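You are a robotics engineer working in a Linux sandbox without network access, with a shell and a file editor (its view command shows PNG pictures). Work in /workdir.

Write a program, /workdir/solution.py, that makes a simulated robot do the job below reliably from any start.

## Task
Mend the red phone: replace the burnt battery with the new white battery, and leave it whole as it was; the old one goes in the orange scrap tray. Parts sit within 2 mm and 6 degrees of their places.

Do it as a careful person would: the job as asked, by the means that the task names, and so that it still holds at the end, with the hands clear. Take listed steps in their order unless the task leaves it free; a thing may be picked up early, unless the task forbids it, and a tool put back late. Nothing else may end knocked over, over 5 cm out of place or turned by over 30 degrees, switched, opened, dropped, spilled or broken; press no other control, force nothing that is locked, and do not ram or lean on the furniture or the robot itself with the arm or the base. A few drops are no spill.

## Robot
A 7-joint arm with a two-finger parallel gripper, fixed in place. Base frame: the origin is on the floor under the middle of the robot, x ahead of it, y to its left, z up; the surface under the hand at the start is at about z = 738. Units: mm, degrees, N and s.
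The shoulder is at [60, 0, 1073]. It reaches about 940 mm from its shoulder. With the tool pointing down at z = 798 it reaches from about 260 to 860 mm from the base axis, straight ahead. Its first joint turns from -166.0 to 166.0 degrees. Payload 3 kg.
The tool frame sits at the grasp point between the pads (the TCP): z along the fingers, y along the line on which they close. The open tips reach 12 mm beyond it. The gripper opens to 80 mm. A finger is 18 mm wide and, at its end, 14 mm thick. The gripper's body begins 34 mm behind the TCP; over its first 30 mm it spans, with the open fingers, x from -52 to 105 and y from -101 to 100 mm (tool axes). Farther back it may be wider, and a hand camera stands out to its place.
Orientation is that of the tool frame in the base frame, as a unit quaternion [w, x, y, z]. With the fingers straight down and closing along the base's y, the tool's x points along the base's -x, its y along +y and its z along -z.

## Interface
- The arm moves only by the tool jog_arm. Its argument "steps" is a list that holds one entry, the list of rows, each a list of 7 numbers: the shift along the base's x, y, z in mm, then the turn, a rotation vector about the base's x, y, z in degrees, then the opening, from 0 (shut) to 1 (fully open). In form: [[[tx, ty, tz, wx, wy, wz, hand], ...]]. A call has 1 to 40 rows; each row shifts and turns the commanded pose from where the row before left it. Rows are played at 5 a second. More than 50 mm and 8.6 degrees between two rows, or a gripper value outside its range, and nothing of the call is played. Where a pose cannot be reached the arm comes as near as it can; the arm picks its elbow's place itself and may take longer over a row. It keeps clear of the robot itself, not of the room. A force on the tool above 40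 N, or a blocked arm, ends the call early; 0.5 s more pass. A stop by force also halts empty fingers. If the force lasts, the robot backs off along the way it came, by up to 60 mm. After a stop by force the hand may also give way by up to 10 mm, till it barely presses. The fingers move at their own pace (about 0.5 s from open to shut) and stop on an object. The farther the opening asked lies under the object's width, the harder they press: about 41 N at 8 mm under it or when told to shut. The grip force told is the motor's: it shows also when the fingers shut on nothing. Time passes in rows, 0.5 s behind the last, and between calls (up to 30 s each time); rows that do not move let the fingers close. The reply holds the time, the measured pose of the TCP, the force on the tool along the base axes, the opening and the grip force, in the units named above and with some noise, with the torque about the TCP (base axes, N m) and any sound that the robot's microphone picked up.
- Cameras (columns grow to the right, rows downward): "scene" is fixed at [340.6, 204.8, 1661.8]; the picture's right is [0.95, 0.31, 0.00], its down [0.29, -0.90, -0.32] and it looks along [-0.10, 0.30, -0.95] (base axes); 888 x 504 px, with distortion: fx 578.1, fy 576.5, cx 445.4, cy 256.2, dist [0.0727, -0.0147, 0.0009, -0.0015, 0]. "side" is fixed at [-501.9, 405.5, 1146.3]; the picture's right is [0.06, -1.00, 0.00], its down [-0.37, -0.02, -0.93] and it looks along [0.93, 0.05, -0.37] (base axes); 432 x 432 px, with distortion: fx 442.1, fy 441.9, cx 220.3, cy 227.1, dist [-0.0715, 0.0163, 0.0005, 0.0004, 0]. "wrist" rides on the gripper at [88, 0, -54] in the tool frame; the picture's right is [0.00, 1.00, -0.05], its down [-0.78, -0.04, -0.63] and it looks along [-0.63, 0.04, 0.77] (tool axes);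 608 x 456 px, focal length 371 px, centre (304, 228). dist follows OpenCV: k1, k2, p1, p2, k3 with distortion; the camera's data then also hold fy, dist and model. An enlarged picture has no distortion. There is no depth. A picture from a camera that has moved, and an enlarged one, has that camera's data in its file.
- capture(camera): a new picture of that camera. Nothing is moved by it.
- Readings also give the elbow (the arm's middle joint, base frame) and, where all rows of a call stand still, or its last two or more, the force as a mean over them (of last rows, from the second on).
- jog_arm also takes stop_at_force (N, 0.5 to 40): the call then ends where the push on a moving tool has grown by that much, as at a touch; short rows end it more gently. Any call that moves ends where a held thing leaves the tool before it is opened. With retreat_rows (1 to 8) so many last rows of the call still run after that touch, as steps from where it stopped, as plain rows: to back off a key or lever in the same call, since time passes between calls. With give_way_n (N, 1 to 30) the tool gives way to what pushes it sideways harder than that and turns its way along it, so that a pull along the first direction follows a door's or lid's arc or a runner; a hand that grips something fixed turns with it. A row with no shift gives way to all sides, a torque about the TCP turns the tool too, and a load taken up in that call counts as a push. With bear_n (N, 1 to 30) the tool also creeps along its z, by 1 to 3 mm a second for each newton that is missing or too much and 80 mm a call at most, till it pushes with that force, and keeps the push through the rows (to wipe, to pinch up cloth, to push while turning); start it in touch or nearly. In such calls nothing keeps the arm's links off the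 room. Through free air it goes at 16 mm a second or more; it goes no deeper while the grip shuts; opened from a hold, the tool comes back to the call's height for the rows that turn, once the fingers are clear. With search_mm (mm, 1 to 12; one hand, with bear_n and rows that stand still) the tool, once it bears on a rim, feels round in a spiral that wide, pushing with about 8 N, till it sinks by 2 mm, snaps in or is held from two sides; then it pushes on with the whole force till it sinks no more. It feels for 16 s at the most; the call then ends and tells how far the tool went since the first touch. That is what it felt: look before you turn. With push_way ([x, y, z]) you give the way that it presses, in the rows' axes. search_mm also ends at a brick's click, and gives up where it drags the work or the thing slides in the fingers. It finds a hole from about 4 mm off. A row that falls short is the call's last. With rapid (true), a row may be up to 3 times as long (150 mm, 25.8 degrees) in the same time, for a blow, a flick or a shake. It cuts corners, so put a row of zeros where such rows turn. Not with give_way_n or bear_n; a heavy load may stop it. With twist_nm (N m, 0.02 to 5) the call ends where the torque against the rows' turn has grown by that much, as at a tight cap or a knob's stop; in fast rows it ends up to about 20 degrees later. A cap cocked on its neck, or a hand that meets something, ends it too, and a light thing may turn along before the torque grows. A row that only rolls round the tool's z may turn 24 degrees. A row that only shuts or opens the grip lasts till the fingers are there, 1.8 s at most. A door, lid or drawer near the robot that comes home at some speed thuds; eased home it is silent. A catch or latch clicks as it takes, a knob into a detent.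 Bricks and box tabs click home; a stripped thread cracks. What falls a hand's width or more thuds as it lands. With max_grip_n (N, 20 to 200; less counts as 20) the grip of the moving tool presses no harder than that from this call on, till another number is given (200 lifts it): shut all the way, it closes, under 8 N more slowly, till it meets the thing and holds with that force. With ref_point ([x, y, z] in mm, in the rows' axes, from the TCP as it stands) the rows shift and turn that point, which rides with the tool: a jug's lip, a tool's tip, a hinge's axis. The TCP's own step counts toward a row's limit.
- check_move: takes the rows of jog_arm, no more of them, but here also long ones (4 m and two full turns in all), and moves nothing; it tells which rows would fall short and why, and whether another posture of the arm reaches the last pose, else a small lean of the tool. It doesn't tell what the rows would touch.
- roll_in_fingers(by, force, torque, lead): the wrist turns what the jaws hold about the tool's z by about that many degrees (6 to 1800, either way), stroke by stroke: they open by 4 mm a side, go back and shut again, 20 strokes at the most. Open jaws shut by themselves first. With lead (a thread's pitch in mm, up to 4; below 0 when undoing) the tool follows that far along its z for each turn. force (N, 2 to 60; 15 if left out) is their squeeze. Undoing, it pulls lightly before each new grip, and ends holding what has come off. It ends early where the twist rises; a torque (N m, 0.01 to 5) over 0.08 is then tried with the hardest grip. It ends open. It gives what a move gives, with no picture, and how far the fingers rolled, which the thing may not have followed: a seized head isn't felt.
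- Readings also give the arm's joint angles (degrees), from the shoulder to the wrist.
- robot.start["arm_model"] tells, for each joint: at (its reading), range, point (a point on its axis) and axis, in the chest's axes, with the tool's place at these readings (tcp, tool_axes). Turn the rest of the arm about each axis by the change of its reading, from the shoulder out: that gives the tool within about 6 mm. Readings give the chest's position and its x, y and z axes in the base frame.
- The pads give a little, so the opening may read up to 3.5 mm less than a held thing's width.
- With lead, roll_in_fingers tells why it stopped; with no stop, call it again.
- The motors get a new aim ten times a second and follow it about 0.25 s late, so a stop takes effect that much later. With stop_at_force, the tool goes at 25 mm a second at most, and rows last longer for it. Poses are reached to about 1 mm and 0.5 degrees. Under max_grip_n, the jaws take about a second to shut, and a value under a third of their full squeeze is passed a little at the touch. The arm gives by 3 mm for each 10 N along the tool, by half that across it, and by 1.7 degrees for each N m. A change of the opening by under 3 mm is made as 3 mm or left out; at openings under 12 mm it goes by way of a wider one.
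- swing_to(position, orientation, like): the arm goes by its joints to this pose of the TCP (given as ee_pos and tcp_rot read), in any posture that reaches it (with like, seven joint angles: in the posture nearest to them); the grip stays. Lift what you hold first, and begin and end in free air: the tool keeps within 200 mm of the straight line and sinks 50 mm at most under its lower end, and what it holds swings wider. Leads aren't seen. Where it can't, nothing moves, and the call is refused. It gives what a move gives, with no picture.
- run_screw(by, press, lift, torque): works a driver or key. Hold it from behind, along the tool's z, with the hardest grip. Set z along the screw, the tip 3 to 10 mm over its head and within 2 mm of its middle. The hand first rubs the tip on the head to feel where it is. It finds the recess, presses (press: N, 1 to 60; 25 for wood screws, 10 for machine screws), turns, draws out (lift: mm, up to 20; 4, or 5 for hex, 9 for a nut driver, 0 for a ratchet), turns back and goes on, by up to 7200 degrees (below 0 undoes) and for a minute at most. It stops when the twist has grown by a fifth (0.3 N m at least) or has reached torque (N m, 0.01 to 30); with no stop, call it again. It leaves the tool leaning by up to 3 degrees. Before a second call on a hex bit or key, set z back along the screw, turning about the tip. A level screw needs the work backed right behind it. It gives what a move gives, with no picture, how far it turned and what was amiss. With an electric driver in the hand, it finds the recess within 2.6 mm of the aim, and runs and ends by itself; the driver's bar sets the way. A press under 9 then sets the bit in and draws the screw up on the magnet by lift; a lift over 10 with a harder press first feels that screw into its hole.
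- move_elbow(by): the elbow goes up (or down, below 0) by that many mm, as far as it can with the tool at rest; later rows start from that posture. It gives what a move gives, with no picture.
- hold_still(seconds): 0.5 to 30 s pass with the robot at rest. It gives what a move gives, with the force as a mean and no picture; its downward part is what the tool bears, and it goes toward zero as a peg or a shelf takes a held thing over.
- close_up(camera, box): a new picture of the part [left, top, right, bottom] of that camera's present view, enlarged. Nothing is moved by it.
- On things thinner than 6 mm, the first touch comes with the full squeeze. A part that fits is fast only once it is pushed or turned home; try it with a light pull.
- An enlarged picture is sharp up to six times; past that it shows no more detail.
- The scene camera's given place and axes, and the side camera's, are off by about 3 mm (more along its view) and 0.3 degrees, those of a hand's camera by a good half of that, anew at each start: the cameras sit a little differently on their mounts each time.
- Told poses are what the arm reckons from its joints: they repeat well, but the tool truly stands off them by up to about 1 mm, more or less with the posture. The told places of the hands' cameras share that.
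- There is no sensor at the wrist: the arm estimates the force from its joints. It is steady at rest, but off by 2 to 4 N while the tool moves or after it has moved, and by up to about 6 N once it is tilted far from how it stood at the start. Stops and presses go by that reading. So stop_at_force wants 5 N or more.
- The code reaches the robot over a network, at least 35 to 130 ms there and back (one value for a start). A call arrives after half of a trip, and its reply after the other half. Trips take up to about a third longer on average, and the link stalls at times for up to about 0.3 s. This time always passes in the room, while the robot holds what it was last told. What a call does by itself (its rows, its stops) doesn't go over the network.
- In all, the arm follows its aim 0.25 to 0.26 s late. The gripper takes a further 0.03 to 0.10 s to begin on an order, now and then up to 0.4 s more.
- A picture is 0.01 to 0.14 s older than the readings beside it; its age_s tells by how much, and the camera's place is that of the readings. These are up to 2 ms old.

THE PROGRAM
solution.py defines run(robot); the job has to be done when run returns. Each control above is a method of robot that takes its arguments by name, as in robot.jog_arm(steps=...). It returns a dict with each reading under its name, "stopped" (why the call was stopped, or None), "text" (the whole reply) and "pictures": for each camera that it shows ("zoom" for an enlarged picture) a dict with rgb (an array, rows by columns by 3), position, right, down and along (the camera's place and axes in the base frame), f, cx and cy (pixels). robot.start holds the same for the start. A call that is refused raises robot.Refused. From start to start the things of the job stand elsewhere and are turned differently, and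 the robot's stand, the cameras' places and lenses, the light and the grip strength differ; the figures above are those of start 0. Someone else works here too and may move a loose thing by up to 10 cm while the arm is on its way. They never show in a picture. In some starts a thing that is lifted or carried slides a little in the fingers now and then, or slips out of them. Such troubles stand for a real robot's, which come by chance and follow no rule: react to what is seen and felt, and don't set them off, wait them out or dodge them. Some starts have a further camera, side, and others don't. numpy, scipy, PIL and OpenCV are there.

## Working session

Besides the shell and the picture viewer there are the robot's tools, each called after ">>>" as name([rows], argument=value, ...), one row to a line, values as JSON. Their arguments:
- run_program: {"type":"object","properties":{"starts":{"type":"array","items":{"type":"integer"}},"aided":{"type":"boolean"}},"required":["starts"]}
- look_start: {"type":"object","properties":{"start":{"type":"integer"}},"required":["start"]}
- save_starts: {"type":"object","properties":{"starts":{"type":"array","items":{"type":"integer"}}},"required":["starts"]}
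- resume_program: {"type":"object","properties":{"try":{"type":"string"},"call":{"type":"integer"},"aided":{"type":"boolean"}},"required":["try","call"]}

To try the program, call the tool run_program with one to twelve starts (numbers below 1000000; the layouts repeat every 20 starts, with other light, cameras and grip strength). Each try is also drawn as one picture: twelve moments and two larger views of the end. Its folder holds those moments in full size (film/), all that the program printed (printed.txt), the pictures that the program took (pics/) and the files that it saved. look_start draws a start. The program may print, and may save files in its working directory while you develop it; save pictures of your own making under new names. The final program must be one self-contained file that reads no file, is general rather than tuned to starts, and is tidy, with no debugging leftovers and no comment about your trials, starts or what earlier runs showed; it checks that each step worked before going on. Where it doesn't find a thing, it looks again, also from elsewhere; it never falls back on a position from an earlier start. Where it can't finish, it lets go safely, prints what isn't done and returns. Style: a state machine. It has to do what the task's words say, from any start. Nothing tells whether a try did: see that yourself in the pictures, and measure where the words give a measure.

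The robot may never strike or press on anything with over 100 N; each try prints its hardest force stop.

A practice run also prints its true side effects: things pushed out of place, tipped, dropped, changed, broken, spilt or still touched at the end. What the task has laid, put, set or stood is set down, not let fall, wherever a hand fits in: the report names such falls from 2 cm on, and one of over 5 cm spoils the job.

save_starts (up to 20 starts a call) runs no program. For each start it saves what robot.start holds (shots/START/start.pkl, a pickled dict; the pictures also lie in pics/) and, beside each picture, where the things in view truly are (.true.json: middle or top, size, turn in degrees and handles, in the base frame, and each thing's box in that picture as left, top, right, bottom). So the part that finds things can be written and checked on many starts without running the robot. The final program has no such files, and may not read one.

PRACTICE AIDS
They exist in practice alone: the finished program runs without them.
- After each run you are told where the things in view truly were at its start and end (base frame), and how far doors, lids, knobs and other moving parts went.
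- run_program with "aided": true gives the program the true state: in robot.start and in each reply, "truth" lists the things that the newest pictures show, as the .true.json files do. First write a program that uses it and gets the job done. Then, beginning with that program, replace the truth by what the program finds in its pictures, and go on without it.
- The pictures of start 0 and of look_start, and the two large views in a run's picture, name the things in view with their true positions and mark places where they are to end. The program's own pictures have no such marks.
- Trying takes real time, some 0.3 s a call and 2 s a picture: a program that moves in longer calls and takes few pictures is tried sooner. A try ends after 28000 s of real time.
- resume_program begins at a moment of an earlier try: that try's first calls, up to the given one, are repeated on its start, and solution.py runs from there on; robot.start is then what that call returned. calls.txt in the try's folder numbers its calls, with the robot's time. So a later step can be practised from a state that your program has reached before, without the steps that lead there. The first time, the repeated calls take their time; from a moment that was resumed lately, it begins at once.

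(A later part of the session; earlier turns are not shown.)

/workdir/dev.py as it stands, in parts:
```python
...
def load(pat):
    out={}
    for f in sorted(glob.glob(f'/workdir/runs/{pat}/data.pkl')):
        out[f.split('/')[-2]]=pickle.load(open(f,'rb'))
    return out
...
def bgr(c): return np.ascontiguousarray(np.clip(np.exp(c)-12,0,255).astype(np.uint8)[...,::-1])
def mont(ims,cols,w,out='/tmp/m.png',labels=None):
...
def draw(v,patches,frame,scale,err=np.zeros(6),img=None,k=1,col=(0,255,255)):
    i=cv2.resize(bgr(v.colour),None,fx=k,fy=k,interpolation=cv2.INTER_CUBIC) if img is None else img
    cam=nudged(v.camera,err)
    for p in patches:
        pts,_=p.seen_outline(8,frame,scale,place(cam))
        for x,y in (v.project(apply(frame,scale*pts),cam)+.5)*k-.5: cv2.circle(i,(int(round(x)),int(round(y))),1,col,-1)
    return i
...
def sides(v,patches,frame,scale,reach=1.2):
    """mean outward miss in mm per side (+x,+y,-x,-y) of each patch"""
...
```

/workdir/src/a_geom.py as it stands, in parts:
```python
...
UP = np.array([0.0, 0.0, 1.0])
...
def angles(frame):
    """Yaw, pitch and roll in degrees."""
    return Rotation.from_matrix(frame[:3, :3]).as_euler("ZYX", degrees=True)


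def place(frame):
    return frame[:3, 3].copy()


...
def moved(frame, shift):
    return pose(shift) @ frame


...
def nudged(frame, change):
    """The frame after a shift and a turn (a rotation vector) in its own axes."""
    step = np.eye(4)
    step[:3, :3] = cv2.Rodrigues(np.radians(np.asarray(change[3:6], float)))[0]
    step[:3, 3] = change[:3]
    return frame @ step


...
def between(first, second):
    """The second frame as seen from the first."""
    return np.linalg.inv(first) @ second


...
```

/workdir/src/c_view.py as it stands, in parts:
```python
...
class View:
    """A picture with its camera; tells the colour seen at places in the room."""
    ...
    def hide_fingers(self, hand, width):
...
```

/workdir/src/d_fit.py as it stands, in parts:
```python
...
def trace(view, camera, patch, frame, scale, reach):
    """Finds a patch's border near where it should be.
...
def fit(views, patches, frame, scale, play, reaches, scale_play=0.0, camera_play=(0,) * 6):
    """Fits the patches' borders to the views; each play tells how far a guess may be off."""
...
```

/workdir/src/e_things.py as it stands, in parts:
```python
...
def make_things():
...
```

```bash
cd /workdir && cat > lg.sh <<'E'
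#!/bin/bash
# lg.sh run from to : compact log lines
sed -E 's/\[ +/[/g; s/ +\]/]/g; s/ +/ /g; s/stopped in row ([0-9]+): /S\1 /; s/-0\.([] ])/0\1/g; s/([0-9])\.([] ])/\1\2/g' runs/$1*/log.txt | cut -c1-${4:-125} | awk -v a=$2 -v b=$3 'NR>=a&&NR<=b'
E
chmod +x lg.sh; ./lg.sh 020 1 128
```

```text
find_phone red back cover
 1 PIC 0 scene T[272 558 771][-39 0 0] tilt 0
 spot [1.0, 0.4, 0.4, 0.4] [272 560 771.5][144 0 0]
 2 PIC 1 wrist T[272 558 771][-39 0 0] tilt 0
 spot [0.44, 0.43, 0.43, 0.41] [316 476 771.5][132 0 0]
 3 4.0 [233 521.9 1054][49 24.3 -0.6] F [-1.5 -1.4 0.1] w 80.1 0.1 
 4 PIC 2 wrist T[272 558 771][-39 0 0] tilt 0
 spot [1.0, 0.42, 0.41, 0.33] [270.9 553.4 771.5][-40 0 0]
 fit [272.2 555.7 771.5][-38.7 0 0] s 0.963 sup 1.00 view 1.00 
measure_phone red back cover
 5 8.2 [271.9 555.6 817.1][-38.6 0 0.3] F [-1.2 -0.8 -1.5] w 80.1 0.0 
 6 PIC 3 wrist T[272 558 771][-39 0 0] tilt 0
 7 11.8 [290.6 579.4 832.3][51.5 0 -0.3] F [-2 -2.2 1.5] w 80.1 0.1 
 8 PIC 4 wrist T[272 558 771][-39 0 0] tilt 0
 9 15.2 [271.9 555.4 817][141.4 0.1 0] F [-0.7 -1.8 -1] w 80.1 0.0 
 10 PIC 5 wrist T[272 558 771][-39 0 0] tilt 0
 fit [272.8 557.9 766.8][-38.5 0 0] s 0.989 sup 0.99 view 1.00 [0 -1.1 -2 -0.1 0.2 -0.4] 
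 11 16.8 [272.6 557.9 775.9][141.4 0.3 0] F [-0.5 -1.7 0.1] w 0.0 28.0 
 12 19.2 [272.5 557.7 771.6][141.4 0.3 0] F [-0.7 -1.5 0.4] w 0.0 28.0 S9 the force on the tool changed by as much as was ask
 13 20.4 [272.5 557.7 771.5][141.4 0.3 0] F [-0.9 -1.8 2.5] w 0.0 27.8 
 14 21.6 [272.7 558 775.6][141.4 0.3 0] F [-0.8 -1.1 -0.1] w 0.0 28.0 
 15 22.8 [272.7 557.9 779.4][141.4 0.2 -0.1] F [-0.3 0.1 -1.2] w 80.1 0.0 
 16 PIC 6 wrist T[272 558 771][-39 0 0] tilt 0
 fit [272.6 557.9 771.5][-38.6 0 0] s 0.982 sup 1.00 view 1.00 [-0.1 1.3 -4.8 -0.2 0.2 -0.2] 
begin_job red back cover
 17 24.4 [0 -0.3 21.7][180 0.2 -0.1] F [-0.4 -0.4 -0.6] w 80.1 0.0 
 18 28.6 [-9.2 -54.2 282.3][85 24.4 -0.4] F [-0.3 -2.5 -0.5] w 80.1 0.1 
 19 PIC 7 wrist T[-0.5 -0.3 -0.5][-0.4 0 0] tilt 0
 spot [0.92, 0.51, 0.48, 0.48] [189 -51 -5.5][0 0 0]
 fit [190.9 -52.8 -5.5][-1.1 0 0] s 1.050 sup 1.00 view 1.00 
locate red back cover
 20 33.0 [0.1 -0.3 40.5][180 0.1 0.2] F [-0.3 -1.3 0.7] w 80.1 0.0 
 21 PIC 8 wrist T[-0.5 -0.3 -0.5][-0.4 0 0] tilt 0
 22 34.9 [-0.4 0.1 4.9][179.9 0.1 0.1] F [-1.1 -1.4 0.4] w 0.0 28.3 
 23 37.3 [-0.1 0.1 0.2][179.9 0.1 0.1] F [-0.5 -1.7 0.8] w 0.0 28.2 S9 the force on the tool changed by as much as was aske 
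 24 38.7 [-0.1 0.1 0.1][179.9 0.1 0.1] F [-0.8 -2.5 3] w 0.0 27.7 
grip red back cover
 25 39.9 [0.2 -0.2 3.7][179.9 0.1 0.1] F [-0.7 -1.8 0] w 0.0 28.1 
 26 41.5 [0.2 -0.2 3.7][179.9 0.1 0.1] F [-0.7 -2.1 0] w 63.1 0.0 
 27 45.6 [-0.2 -0.5 -8.5][179.9 0.1 0.1] F [-0.4 -2 0.5] w 63.1 0.1 
 28 47.0 [-0.2 -0.1 -8.4][179.9 0.1 0.2] F [-0.4 -2.1 0.4] w 54.3 27.7 
lift red back cover
 29 50.4 [0 0.1 7.3][179.9 0.1 0.2] F [-0.9 -1.1 0.3] w 54.3 28.0 pop 
 30 PIC 9 wrist T[0.2 0.3 15.4][-0.4 0 0] tilt 0
 fit [0.2 0.2 15.8][0 0.1 0] s 0.982 sup 1.00 view 0.88 inhand [-0.2 -0.1 8.5][-179.9 0.2 0.2]
 31 51.7 [0 0.1 13.6][179.9 0.1 0.2] F [-0.9 -1.2 -0.4] w 54.3 27.9 
park red back cover
 32 53.5 [0 0.1 13.6][179.9 0.1 0.2] F [-1.1 -1.2 -0.3] w 54.3 28.2 
 33 55.7 [-162.2 52 13.9][179.9 0.1 0.1] F [-1.7 -2 -0.8] w 54.3 28.1 
 34 PIC 10 wrist T[-162.6 51.9 22.4][-0.4 0 0] tilt 0
 fit [-162.2 52.2 22.3][0 0.1 0] s 0.982 sup 1.00 view 0.88 inhand [-0.1 -0.2 8.4][-179.9 0.3 0.1]
 35 57.2 [-162.5 52.2 -20.8][179.9 0.1 0.1] F [-1 -0.8 -0.7] w 54.3 27.7 
 36 60.5 [-162 51.7 -27.5][179.9 0.1 0.2] F [-1.4 -0.2 0.7] w 54.3 27.9 S14 the force on the tool changed by as much as was a
 37 61.7 [-162 51.7 -27.5][179.9 0.1 0.2] F [-1.1 -0.1 0.1] w 63.4 0.0 
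 38 63.1 [-162.4 52.1 -13.1][179.9 0.1 0.1] F [-0.7 -1 -1.8] w 63.4 0.1 
begin_job black inner cover
 39 64.7 [-162.3 52.4 21.7][179.9 0.1 0.2] F [-2.4 0.1 -0.4] w 63.4 0.1 
 40 68.7 [-9.8 -53.9 281.9][84.9 24.4 -0.6] F [-0.7 -1.8 -0.5] w 63.4 0.0 
 41 PIC 11 wrist T[-0.5 -0.3 -1.6][-0.4 0 0] tilt 0
 spot [1.0, 0.46, 0.46, 0.46] [189 -54 -5.6][0 0 0]
 fit [190.6 -52.8 -5.6][-1.1 0 0] s 1.049 sup 1.00 view 1.00 
locate black inner cover
 42 72.8 [-0.3 -0.3 39.2][179.9 0.2 -0.1] F [-0.9 -0.7 -1.4] w 80.1 0.0 
 43 PIC 12 wrist T[-0.5 -0.3 -1.6][-0.4 0 0] tilt 0
 44 74.7 [-0.3 -0.5 3.4][-179.9 0.3 0.1] F [-2.3 -1.7 -0.7] w 15.8 0.1 
 45 77.7 [-0.3 -0.4 -1.3][-179.9 0.3 0.1] F [-2.5 -1.9 -0.1] w 0.0 0.0 S12 the force on the tool changed by as much as was as
 46 78.9 [-0.3 -0.3 -1.4][-179.9 0.1 0.1] F [-3 -3.1 3.8] w 0.0 0.0 
grip black inner cover
 47 80.1 [-0.2 -0.4 1.7][-179.9 0.3 0.1] F [-2.7 -0.7 -1.4] w 0.0 0.0 
 48 81.7 [-0.3 -0.4 1.9][-179.9 0.3 0.1] F [-2.6 -0.7 -1.5] w 54.8 0.1 
 49 82.8 [-0.3 -0.4 1.9][-179.9 0.3 0.1] F [-2.5 -0.7 -1.7] w 54.8 0.0 
 50 84.0 [0 0.4 1.9][-179.9 0.3 0.1] F [-2.8 -0.4 -1.6] w 54.8 0.0 
 51 87.6 [-0.3 0.8 -7.3][-179.9 0.3 0.1] F [-1.6 -0.5 -1.9] w 54.8 0.0 
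 52 89.0 [-0.3 0 -8.3][-179.9 0.1 0.2] F [-4.2 -1.7 -2.4] w 46.0 27.5 
lift black inner cover
 53 92.2 [0 0.6 7.1][-179.9 0.1 0.2] F [-1.3 -0.8 -1.7] w 46.0 27.6 pop 
 54 PIC 13 wrist T[0.2 0.3 13.4][-0.4 0 0] tilt 0
 fit [0.8 0.8 13.9][0 0.1 0.1] s 0.982 sup 0.90 view 0.82 inhand [-0.8 -0.3 6.8][179.9 0.2 0.3]
 55 93.5 [0.1 0.4 12.2][-179.9 0.1 0.2] F [-1.6 -0.9 -1.3] w 45.8 27.8 
park black inner cover
 56 95.6 [0.1 0.4 12.2][-179.9 0.1 0.2] F [-1.8 -0.9 -1.3] w 45.8 27.8 
 57 97.3 [0.5 -102.4 11.8][-179.9 0.1 0.2] F [-1 -0.9 -1.3] w 45.8 27.7 
 58 PIC 14 wrist T[0.2 -102.2 18.4][-0.4 0 0] tilt 0
 fit [1.2 -102.1 18.9][0 0.1 0] s 0.982 sup 1.00 view 0.82 inhand [-0.7 -0.2 7.1][179.9 0.2 0.2]
 59 98.9 [0.5 -102.6 -27.2][-179.9 0.1 0.1] F [-1.6 -1.6 0] w 45.8 27.6 
 60 101.9 [0.3 -101.9 -32.6][-179.9 0.1 0.2] F [-1.3 -1.8 0.2] w 45.8 27.6 S12 the force on the tool changed by as much as wa
 61 103.1 [0.3 -101.9 -32.7][-179.9 0.1 0.2] F [-1.5 -1.7 -0.9] w 54.8 0.0 
 62 104.5 [0.4 -102.2 -19.4][-179.9 0.1 0.2] F [-1 -2.3 -1.9] w 54.8 0.1 
begin_job orange ribbon link
 63 106.3 [1 -103 21.6][-179.9 0.1 0.2] F [0.5 -0.1 -1.5] w 54.8 0.0 
 64 110.5 [-9.3 -53.8 281.7][85 24.2 -0.8] F [-1.8 -1.3 -1.1] w 54.8 0.2 
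 65 PIC 15 wrist T[3.1 0 -3.6][-0.4 0 0] tilt 0
 spot [1.0, 0.46, 0.46, 0.46] [189 -54 -5.6][0 0 0]
 fit [191.1 -52.7 -5.6][-0.9 0 0] s 1.049 sup 1.00 view 1.00 
locate orange ribbon link
 66 114.5 [2.9 0.1 37.5][0.1 0 0] F [-0.1 -1.3 -0.7] w 79.9 0.1 
 67 PIC 16 wrist T[3.1 0 -3.6][-0.4 0 0] tilt 0
 68 116.3 [3.1 0.1 2.1][0.1 0 -0.1] F [-1 -0.7 1] w 15.8 0.0 
 69 119.3 [3.3 0.4 -3.1][0.1 0 -0.3] F [-0.8 -0.8 1.3] w 0.0 0.1 S12 the force on the tool changed by as much as was ask 
 70 120.5 [3.3 0.6 -3.1][0.1 0.1 -0.1] F [-1.2 -2.2 5.5] w 0.0 0.1 
grip orange ribbon link
 71 121.7 [2.1 -0.5 1.2][0.1 0 -0.3] F [-0.4 -1.2 0.4] w 0.0 0.1 
 72 123.1 [40.8 0.1 0.9][0.1 0 -0.3] F [-2.1 -1.1 0.1] w 16.1 0.0 
 73 126.5 [41 -0.3 -5.9][0.1 0.1 -0.1] F [-2.4 -2.4 1.5] w 16.1 0.0 S15 the force on the tool changed by as much as was ask 
 74 127.7 [41 -0.3 -5.9][0.1 0 -0.3] F [-2.1 -2.2 1.6] w 15.8 28.7 
TROUBLE the fingers shut to 15.8 mm
recover orange ribbon link
 75 128.9 [41 -0.3 -5.9][0.1 0 -0.3] F [-2.3 -2.4 1.2] w 19.8 0.0 
 76 130.3 [41.3 -0.1 11.8][0.1 0 -0.3] F [-2.3 -1.8 -0.3] w 19.8 0.1 
begin_job orange ribbon link
 77 131.5 [41 -0.3 21.8][0.1 0.1 -0.1] F [-2.3 -1 -1] w 19.8 0.0 
 78 135.3 [-9.5 -53.9 281.8][84.9 24.2 -0.6] F [-1.2 -2.5 -1.6] w 19.8 0.0 
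 79 PIC 17 wrist T[3.1 0 -3.6][-0.4 0 0] tilt 0
 spot [1.0, 0.46, 0.46, 0.43] [189 -54 -5.6][0 0 0]
 fit [190.6 -52.5 -5.6][-1 0 0] s 1.050 sup 1.00 view 1.00 
locate orange ribbon link
 80 139.2 [2.8 0.1 36.6][0.1 -0.1 -0.2] F [-0.8 0 -0.7] w 80.1 0.0 
 81 PIC 18 wrist T[3.1 0 -3.6][-0.4 0 0] tilt 0
 82 141.1 [3 0 1.4][0.1 0 0.1] F [-1.7 -1.3 -0.3] w 16.1 0.0 
 83 143.9 [2.9 0.3 -3.2][0.1 0 0.1] F [-1.6 -1.5 0.7] w 0.0 0.2 S11 the force on the tool changed by as much as was ask 
 84 145.1 [2.7 0.5 -3.3][0.1 0 0.1] F [-1.8 -3 5.2] w 0.0 0.4 
grip orange ribbon link
 85 146.2 [2.6 0 1][0.1 0 0.1] F [-1.4 -1.2 -0.2] w 0.0 0.1 
 86 147.6 [41.3 -0.1 0.8][0.1 0 0.1] F [-1.1 -1.2 -0.8] w 16.1 0.2 
 87 151.1 [41.2 -0.2 -6][0.1 0 0.1] F [-0.8 -1.3 0.4] w 16.1 0.0 S14 the force on the tool changed by as much as was ask 
 88 152.2 [41.3 -0.1 -6][0.1 0 0.1] F [-0.4 -1.2 0.2] w 15.8 36.1 
TROUBLE the fingers shut to 15.8 mm
recover orange ribbon link
```

```bash
cd /workdir && ./lg.sh 020 143 275 118 | grep -v -E "^ (spot|[0-9]+ PIC .* wrist *$)" | awk '!/^ (10[89]|11[0-9]|13[3-6]) /'
```

```text
grip orange ribbon link
 99 170.5 [2.8 0.1 0.8][0.1 -0.2 -0.2] F [-1 -1.4 -1.3] w 0.0 28.3 
 100 171.9 [40.8 -0.5 0.8][0.1 -0.2 -0.2] F [0.4 -1.4 -0.1] w 16.1 0.0 
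 101 173.1 [41.5 0 0.6][0.1 -0.2 -0.2] F [-0.1 -1.6 0] w 16.1 0.0 
 102 176.4 [41.4 0.2 -5][0.1 -0.2 -0.2] F [0.3 -1.8 0.8] w 16.1 1.0 S13 the force on the tool changed by as much as wa
 103 177.5 [41.4 0.1 -4.7][0.1 -0.2 -0.2] F [-0.4 -2.5 1.5] w 11.9 36.6 
lift orange ribbon link
 104 180.9 [41.3 0.2 10.6][0.1 -0.2 -0.2] F [-0.4 -0.4 -0.7] w 11.9 35.7 pop 
 105 PIC 21 wrist T[3.1 0 14.4][0.6 0 0] tilt 1
 fit [2.5 -0.3 13.5][0.3 1.3 0.1] s 0.982 sup 1.00 view 0.72 inhand [-38.9 -0.4 3.1][0.2 1.5 0.3]
 106 182.2 [41.5 0 13.2][0.1 -0.2 -0.2] F [-1.2 -0.6 -0.3] w 11.9 36.2 
park orange ribbon link
 107 183.8 [41.4 -0.1 13.2][0.1 -0.2 -0.2] F [-1.3 -0.5 -0.4] w 11.9 36.5 
 fit [-120.5 -75.4 14.7][104.8 0 -0.4] s 0.982 sup 1.00 view 0.72 inhand [-38.8 -0.3 2.9][0.2 1.4 0.2]
begin_job burnt battery
 120 PIC 23 wrist T[3.1 0 -4.6][-0.4 0 0] tilt 0
 fit [190.9 -52.9 -5.6][-1 0 0] s 1.050 sup 1.00 view 1.00 
locate burnt battery
 121 208.3 [2.9 -0.3 35.5][-179.9 -0.1 -0.1] F [-0.7 -0.9 -0.7] w 79.6 0.0 
 122 PIC 24 wrist T[3.1 0 -4.6][-0.4 0 0] tilt 0
 123 210.2 [2.2 -0.2 0.4][-179.9 -0.2 0.1] F [-0.1 -0.9 0.2] w 15.6 0.1 
 124 213.1 [2.1 0.1 -4.5][-179.9 -0.1 0.1] F [-0.7 -0.3 0.8] w 0.0 0.1 S12 the force on the tool changed by as much as
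 125 214.3 [2.4 0 -4.6][180 -0.1 0] F [-1.4 -1.7 5.5] w 0.0 0.0 
grip burnt battery
 126 215.5 [2.6 -0.3 -0.7][-179.9 -0.2 0.1] F [-0.4 -1.3 0.5] w 0.0 0.0 
 127 217.3 [2.6 -0.3 -0.6][-179.9 -0.2 0.1] F [-0.3 -1.3 0.6] w 47.1 0.1 
 128 220.1 [2.8 0.3 -8.5][-179.9 -0.2 0.1] F [-1.4 -1 0.5] w 47.1 0.0 
 129 221.5 [2.7 0.2 -8.4][-179.9 -0.2 0.1] F [-1.8 -0.9 0.6] w 38.1 28.2 
lift burnt battery
 130 224.9 [2.9 -0.2 7.6][-179.9 -0.2 0.1] F [-1.4 -1.5 0.4] w 38.1 28.1 
 131 PIC 25 wrist T[3.1 0 11.4][-0.4 0 0] tilt 0
 fit [1.2 0 9.7][0.9 2.5 -0.1] s 0.982 sup 0.82 view 0.58 inhand [1.7 -0.2 2.1][-179.3 2.3 0]
 132 226.2 [2.5 -0.3 15.7][-179.9 -0.2 0.1] F [-1.4 -1 0.3] w 38.1 28.8 
scrap burnt battery
 fit [204.7 -39.2 19.1][43.3 3.8 0.8] s 0.982 sup 0.76 view 0.60 inhand [0 -0.4 3.2][179.6 3.9 0.7]
 fit [191.4 -55.2 -5.6][-0.9 0 0] s 1.075 sup 0.97 view 0.77 inhand [20.7 1.9 -21.5][135.4 0 -0.2]
 137 239.8 [191.6 -55.3 -21.1][-135.8 3.9 0.6] F [-1.7 -2.1 -1.1] w 38.1 28.4 
 138 242.4 [191.7 -55.1 -25.3][-135.7 3.8 0.4] F [-0.3 -1.6 -0.7] w 38.1 27.6 S10 the force on the tool changed by as 
 139 243.6 [191.7 -55.1 -25.3][-135.7 4 0.9] F [-0.9 -1.4 -0.6] w 48.0 0.2 
 140 244.8 [192.2 -55.6 -16.8][-135.7 4 0.9] F [-0.6 -0.7 -0.3] w 48.0 0.0 
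begin_job white battery
search white battery
 141 246.5 [191.6 -55.9 21.6][-135.7 4 0.9] F [-0.4 -1 -0.1] w 48.0 0.0 
 142 251.7 [-9.2 -53.7 282.3][85.2 24.2 -0.4] F [-0.7 -0.3 -1.4] w 48.0 0.0 
 143 PIC 27 wrist T[-164.2 -90.2 -18.6][161.6 0 0] tilt 0
locate white battery
 144 256.9 [-168.4 -90.1 15.2][162 0.3 0] F [-0.4 -2 -0.7] w 80.1 0.1 
 145 PIC 28 wrist T[-164.2 -90.2 -18.6][161.6 0 0] tilt 0
 fit [-164 -90.6 -18.6][161.8 0 0] s 0.982 sup 1.00 view 1.00 
 146 259.2 [-163.9 -90.5 -14.1][161.8 0 0] F [-0.7 0.6 -0.5] w 15.8 0.1 
 147 262.0 [-164.1 -91 -18.4][161.8 0 0] F [-0.9 -0.4 0] w 0.0 21.3 S11 the force on the tool changed by as much as wa
 148 263.2 [-164.1 -90.9 -18.5][161.8 0 0] F [-0.8 -2 4.3] w 0.0 21.0 
 fit [-163.9 -90.6 -18.5][161.8 0 0] s 0.982 sup 1.00 view 1.00 
grip white battery
 149 264.4 [-163.8 -91.3 -14.5][161.8 0 0] F [-1.1 0 -0.3] w 0.0 21.4 
 150 265.8 [-164.1 -90.7 -14.5][161.8 0 0] F [-0.5 -0.2 0.1] w 47.3 0.0 
 151 268.5 [-164.4 -90.8 -22.5][161.8 0 0] F [-1.1 0.5 1.2] w 47.3 0.1 
 152 269.9 [-164.4 -90.7 -22.5][161.8 0 0] F [-0.9 0.3 1] w 38.1 28.9 
lift white battery
 153 273.4 [-164.1 -91 -7.3][161.8 0 0] F [-0.4 0.1 -0.6] w 38.1 28.4 
 154 PIC 29 wrist T[-163.6 -91 -2.6][161.6 0 0] tilt 0
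 fit [-163.7 -90.8 -3][161.9 0.2 -0.2] s 0.982 sup 0.83 view 0.75 inhand [-0.3 -0.4 4.3][0 0.2 -0.2]
 155 274.9 [-164 -91.1 12.5][161.7 0 0] F [0.3 -1.1 -0.4] w 38.1 29.0 
insert white battery
 156 280.1 [3.4 0.4 12.5][0.1 -0.3 0.5] F [-0.8 -1.2 -1.1] w 38.1 28.8 
 157 PIC 30 wrist T[2.4 0.8 14.4][-0.4 0 0] tilt 1
 fit [2.8 0.6 15.2][-0.4 -4 -0.1] s 0.982 sup 0.95 view 0.77 inhand [-0.6 0.2 2.7][-0.5 -3.7 -0.5]
 158 281.4 [3.2 -0.2 1.2][0.3 3.6 0.6] F [1 -1.5 -0.4] w 38.1 28.5 
 159 284.6 [3.1 -0.2 -4.9][0.3 3.6 0.5] F [1.2 -0.5 1] w 38.1 28.5 S13 the force on the tool changed by as much as was
 160 285.8 [3.2 0 -2.8][0.3 3.6 0.5] F [0.9 -0.8 -0.6] w 38.1 28.7 
 161 286.9 [4 -0.6 -2.9][0.3 3.6 0.5] F [0.6 -0.4 -0.3] w 38.1 28.3 
 162 288.1 [3.9 -0.7 -3][0.3 3.6 0.5] F [0.7 -0.3 0] w 38.1 28.5 
 163 289.3 [4.6 0.5 -2.7][0.3 3.6 0.5] F [0.5 -0.7 0.4] w 38.1 28.3 
 164 290.5 [4.2 -0.3 -2.8][0.3 3.6 0.5] F [0.7 -0.1 -0.5] w 38.1 28.7 
 165 292.0 [3.8 -0.2 -3.2][0.3 3.6 0.5] F [0.5 -0.4 -0.1] w 38.1 28.7 S5 the force on the tool changed by as much as w
 166 293.2 [4.5 0.3 -1.1][0.3 3.6 0.6] F [0.1 -0.1 -0.1] w 38.1 28.5 
 167 294.4 [1.8 -0.1 -1.1][0.3 3.6 0.5] F [0.9 -0.1 0.3] w 38.1 28.5 
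 168 295.6 [2.7 -0.5 -1.1][0.3 3.6 0.6] F [0.7 -0.3 0.3] w 38.1 28.7 
 169 298.1 [2.8 -0.2 -4.9][0.3 3.6 0.5] F [0.1 0.1 1.5] w 38.1 28.8 S9 the force on the tool changed by as much as was
 170 299.2 [3 -0.3 -3.1][0.3 3.6 0.5] F [0.1 -0.2 0.5] w 38.1 28.4 
 171 300.4 [3.2 0.6 -3.2][0.3 3.6 0.5] F [0.2 -0.3 0.3] w 38.1 28.0 
 172 301.6 [3.2 0.6 -3.7][0.3 3.6 0.6] F [0.2 -0.4 0.7] w 38.1 28.8 S3 the force on the tool changed by as much as was
 173 302.8 [3.4 0.6 -1.9][0.3 3.6 0.5] F [0.4 0.2 0.4] w 38.1 28.9 
 174 304.0 [2.7 -0.9 -1.9][0.3 3.6 0.6] F [0.4 -0.3 0] w 38.1 28.8 
 175 305.2 [3.8 -1.3 -1.9][0.3 3.6 0.6] F [0.4 -0.2 -0.1] w 38.1 28.3 
 176 307.5 [3.1 -0.6 -4.2][0.3 3.6 0.6] F [0.9 1.6 -1.2] w 38.1 29.1 S9 the force on the tool changed by as much as wa
 177 308.7 [3.6 -2 -2.1][0.3 3.6 0.5] F [0.4 0.9 -0.5] w 38.1 28.1 
 178 309.9 [4.2 0.9 -2.2][0.3 3.6 0.5] F [0.1 1.1 -1.7] w 38.1 29.2 
 179 311.7 [3.8 0.9 -3.4][0.3 3.6 0.5] F [0.2 0.3 -0.8] w 38.1 28.6 S6 the force on the tool changed by as much as was
 180 312.9 [4.1 1.2 -1.7][0.3 3.6 0.5] F [0.4 0.4 -2] w 38.1 28.7 
 181 314.1 [2.2 -0.7 -1.7][0.3 3.6 0.5] F [1.3 0.1 -1.9] w 38.1 28.2 
 182 315.3 [1.8 -1.6 -1.8][0.3 3.6 0.6] F [1.5 0.9 -1.8] w 38.1 28.4 
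 183 316.6 [3.2 -1.2 -1.9][0.3 3.6 0.5] F [1.2 0.4 -1.6] w 38.1 29.1 
 184 317.8 [1.8 -1.5 -1.3][0.3 3.6 0.5] F [1.2 0.5 -1.8] w 38.1 28.6 
 185 318.9 [2.2 -0.6 -1.3][0.3 3.6 0.5] F [0.9 0.2 -2] w 38.1 28.4 
 186 320.1 [2.2 -1.1 -1.5][0.3 3.6 0.6] F [1.2 0 -2.5] w 38.1 28.7 
 187 322.3 [2.3 -0.4 -4.6][0.5 3.6 0.6] F [2.4 0.4 -1.5] w 38.1 28.9 S8 the force on the tool changed by as much as wa
 188 323.5 [1.9 -1.5 -2.6][0.3 3.6 0.5] F [1.5 -0.2 -1.5] w 38.1 28.8 
 189 324.6 [4.6 -1.5 -2.3][0.3 3.6 0.5] F [1 0.1 -1.1] w 38.1 29.1 
 190 325.8 [4.6 -1.4 -3.3][0.3 3.6 0.5] F [0.8 -0.2 -0.3] w 38.1 28.6 S3 the force on the tool changed by as much as w
 191 327.0 [4.6 -1.3 -1.1][0.3 3.6 0.5] F [0.3 -0.3 -1.1] w 38.1 28.7 
 192 328.2 [2.5 0.8 -1.2][0.3 3.6 0.5] F [0.4 -0.4 -0.3] w 38.1 28.0 
 193 330.4 [2.4 0.6 -3.8][0.3 3.6 0.5] F [0.2 -0.8 0.4] w 38.1 28.6 S8 the force on the tool changed by as much as was
 194 331.5 [2.4 0.6 -1.8][0.3 3.6 0.5] F [0.1 0.1 -0.8] w 38.1 29.2 
 195 332.7 [5.2 -0.8 -2][0.3 3.6 0.6] F [0.4 0.1 -0.7] w 38.1 28.8 
 196 333.9 [5.7 0.2 -2.2][0.3 3.6 0.5] F [-0.1 0.1 -0.5] w 38.1 28.6 
 197 335.1 [5.1 -0.7 -2][0.3 3.6 0.6] F [0.4 0.3 -0.4] w 38.1 28.6 
```

```bash
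cd /workdir && cat >> dev.py <<'E'
def V(d):
    p=dict(d['pic'])
    if p['rgb'].ndim<3: p['rgb']=cv2.imdecode(p['rgb'],1)
    v=View(p)
    if d.get('cam','wrist')=='wrist':
        v.camera=nudged(v.camera,d.get('error',np.zeros(6))); v.hide_fingers(d['hand'],d['width'])
    return v
TH={t.name:t for t in make_things()}
JOB=['red back cover','black inner cover','orange ribbon link','burnt battery','white battery','orange ribbon link','black inner cover','red back cover']
def show(d,frame=None,k=1):
    v=V(d); n=JOB[d['job']]; f,seat,s=d['things'][n]
    if d['held'] is not None: f=d['hand']@d['held']
    if frame is not None: f=frame
    return bgr(v.colour) if f is None else draw(v,TH[n].patches,f,s,k=k)
E
cat > t.py <<'E'
from dev import *
D=load('020*')['020_start40']
print([(i,d['state'],d['job']) for i,d in enumerate(D) if i>28])
mont([show(D[i]) for i in (21,29,30,26)]+[show(d) for d in D if d['job']==5][:2],3,608)
E
python3 t.py; ./lg.sh 020 1 1000 | grep -A14 -n "^locate orange" | tail -62 | head -16
```

```text
[(29, 'lift', 4), (30, 'insert', 4), (31, 'locate', 4), (32, 'lift', 4), (33, 'insert', 4), (34, 'inspect', 4), (35, 'locate', 5), (36, 'search', 5), (37, 'search', 5), (38, 'search', 5), (39, 'search', 5), (40, 'search', 5), (41, 'search', 5), (42, 'search', 5), (43, 'search', 5), (44, 'locate', 5), (45, 'search', 5), (46, 'search', 5), (47, 'search', 5), (48, 'search', 5), (49, 'locate', 5), (50, 'search', 5), (51, 'search', 5), (52, 'search', 5), (53, 'search', 5), (54, 'search', 5), (55, 'search', 5), (56, 'search', 5), (57, 'search', 5), (58, 'search', 5), (59, 'search', 5), (60, 'search', 5), (61, 'search', 5), (62, 'search', 5), (63, 'search', 5), (64, 'search', 5), (65, 'search', 5)]
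138- 94 163.5 [2.9 -0.3 36.4][0.1 -0.2 0.1] F [-0.1 -0.7 0.9] w 79.6 0.0 
139- 95 PIC 20 wrist T[3.1 0 -3.6][-0.4 0 0] tilt 0
140- 96 165.4 [2.7 0.3 1.4][0.1 -0.2 -0.2] F [-1.2 -0.8 -0.4] w 15.0 0.1 
141- 97 168.2 [2.7 0 -3.2][0.1 -0.2 -0.2] F [-1.5 -2 0] w 0.0 27.8 S11 the force on the tool changed by as much as was ask 
142- 98 169.4 [2.7 0 -3.2][0.1 -0.2 -0.2] F [-1.4 -2.2 2.1] w 0.0 28.0 
143-grip orange ribbon link
144- 99 170.5 [2.8 0.1 0.8][0.1 -0.2 -0.2] F [-1 -1.4 -1.3] w 0.0 28.3 
145- 100 171.9 [40.8 -0.5 0.8][0.1 -0.2 -0.2] F [0.4 -1.4 -0.1] w 16.1 0.0 
146- 101 173.1 [41.5 0 0.6][0.1 -0.2 -0.2] F [-0.1 -1.6 0] w 16.1 0.0 
147- 102 176.4 [41.4 0.2 -5][0.1 -0.2 -0.2] F [0.3 -1.8 0.8] w 16.1 1.0 S13 the force on the tool changed by as much as was ask 
148- 103 177.5 [41.4 0.1 -4.7][0.1 -0.2 -0.2] F [-0.4 -2.5 1.5] w 11.9 36.6 
149-lift orange ribbon link
150- 104 180.9 [41.3 0.2 10.6][0.1 -0.2 -0.2] F [-0.4 -0.4 -0.7] w 11.9 35.7 pop 
151- 105 PIC 21 wrist T[3.1 0 14.4][0.6 0 0] tilt 1
--
340:locate orange ribbon link
```

View /tmp/m.png

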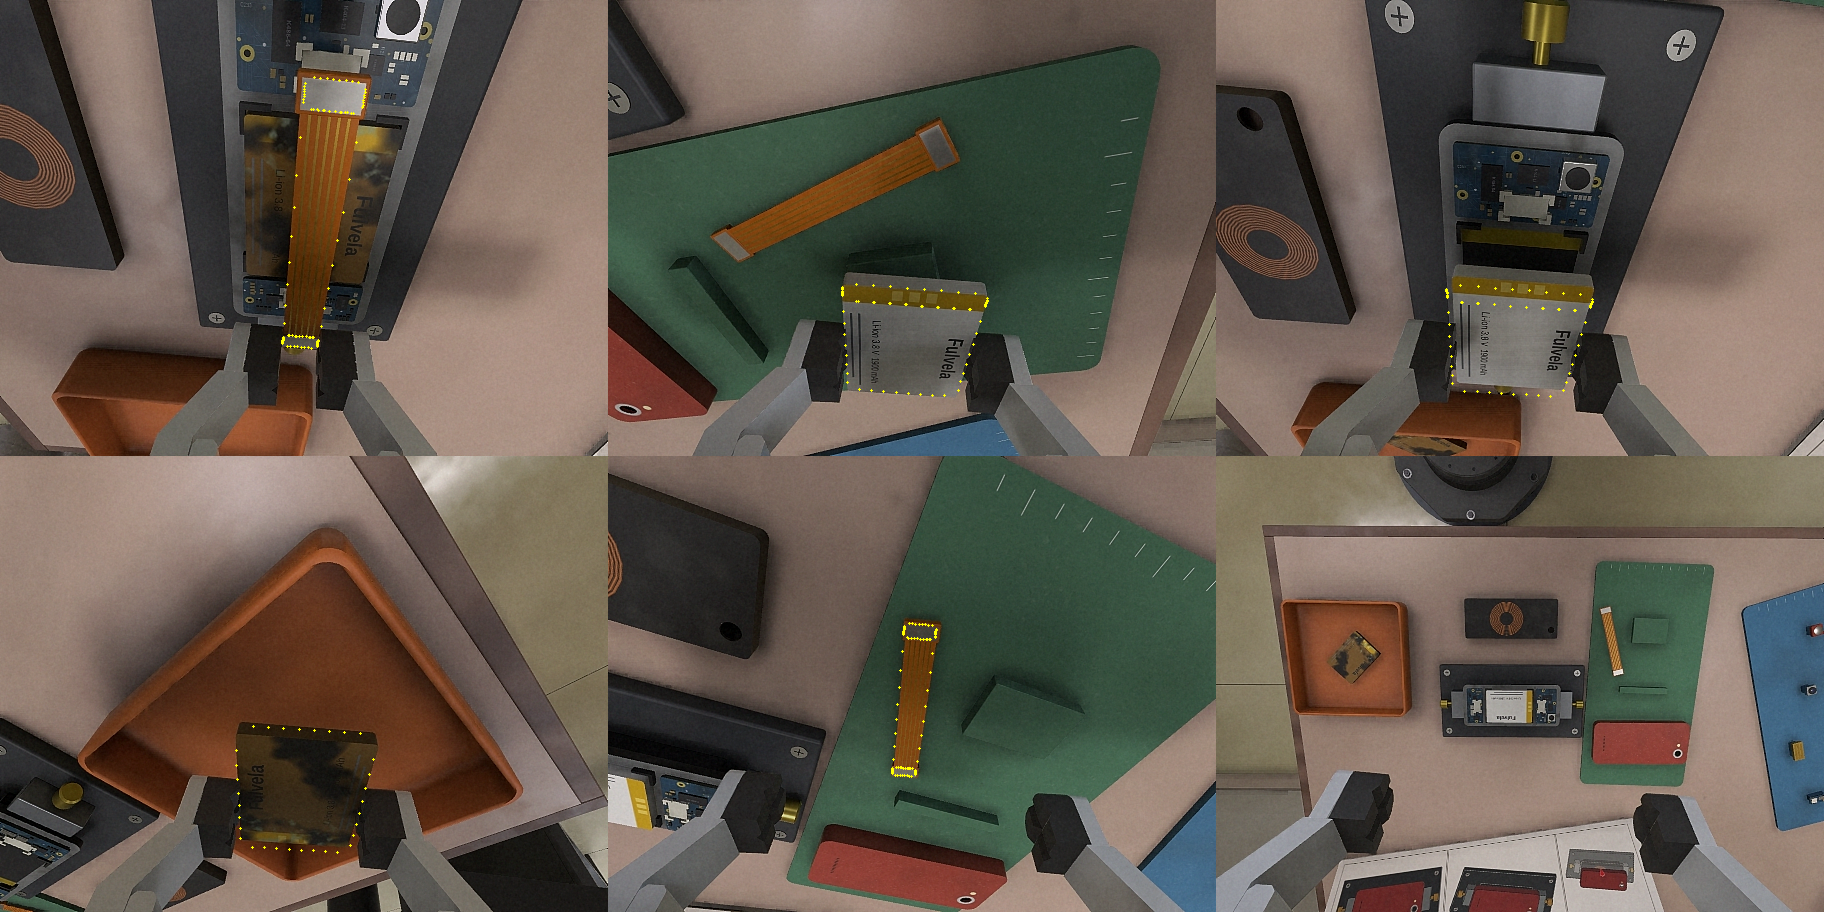

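```bash
cd /workdir && cat > t.py <<'E'
from dev import *
np.set_printoptions(precision=2)
D=load('020*')['020_start40']
ims=[]
for i in (29,30):
  d=D[i]; v=V(d); n=JOB[d['job']]; s=d['things'][n][2]; print(d['truth'][n])
  for dz in (0,-2.3):
    r=fit([v],TH[n].patches,moved(d['hand']@d['held'],UP*dz),s,(4,.5,2,1,5,1),(4,2.5,1.5,1)); h=between(d['hand'],r.frame)
    print(place(h),angles(h),r.support,sides(v,TH[n].patches,r.frame,s))
  im=draw(v,TH[n].patches,r.frame,s,k=4)
  for p in TH[n].patches:
    for x,y in (trace(v,v.camera,p,r.frame,s,1)[1]+.5)*4-.5: cv2.circle(im,(int(x),int(y)),2,(0,0,255),1)
  ims.append(im[1000:1660,860:1600])
mont(ims,2,740)
E
python3 t.py
```

```text
{'name': 'white battery', 'centre': [88.0, 589.0, 766.0], 'size': [54.0, 39.0, 5.0], 'yaw': 123.0, 'tilt': 0, 'foot_top_z': [764.0, 769.0]}
[-0.32 -0.37  4.31] [ 0.03  0.19 -0.24] 0.8333333333333334 [  nan   nan  0.     nan  0.    0.   -0.01  0.  ]
[-0.31 -0.37  4.28] [ 0.04  0.26 -0.23] 0.8333333333333334 [  nan   nan  0.     nan  0.    0.   -0.01  0.  ]
{'name': 'white battery', 'centre': [275.0, 557.0, 783.0], 'size': [54.0, 39.0, 5.0], 'yaw': -39.0, 'tilt': 1, 'foot_top_z': [780.0, 786.0]}
[-0.56  0.21  2.73] [-0.47 -3.66 -0.54] 0.9459459459459459 [ 0.11 -0.06  0.09 -0.18 -0.09  0.02 -0.32  0.01]
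[-0.39  0.3   1.33] [-0.16 -0.26 -0.16] 0.972972972972973 [-0.    0.05  0.02 -0.07 -0.02  0.01 -0.02  0.01]
```

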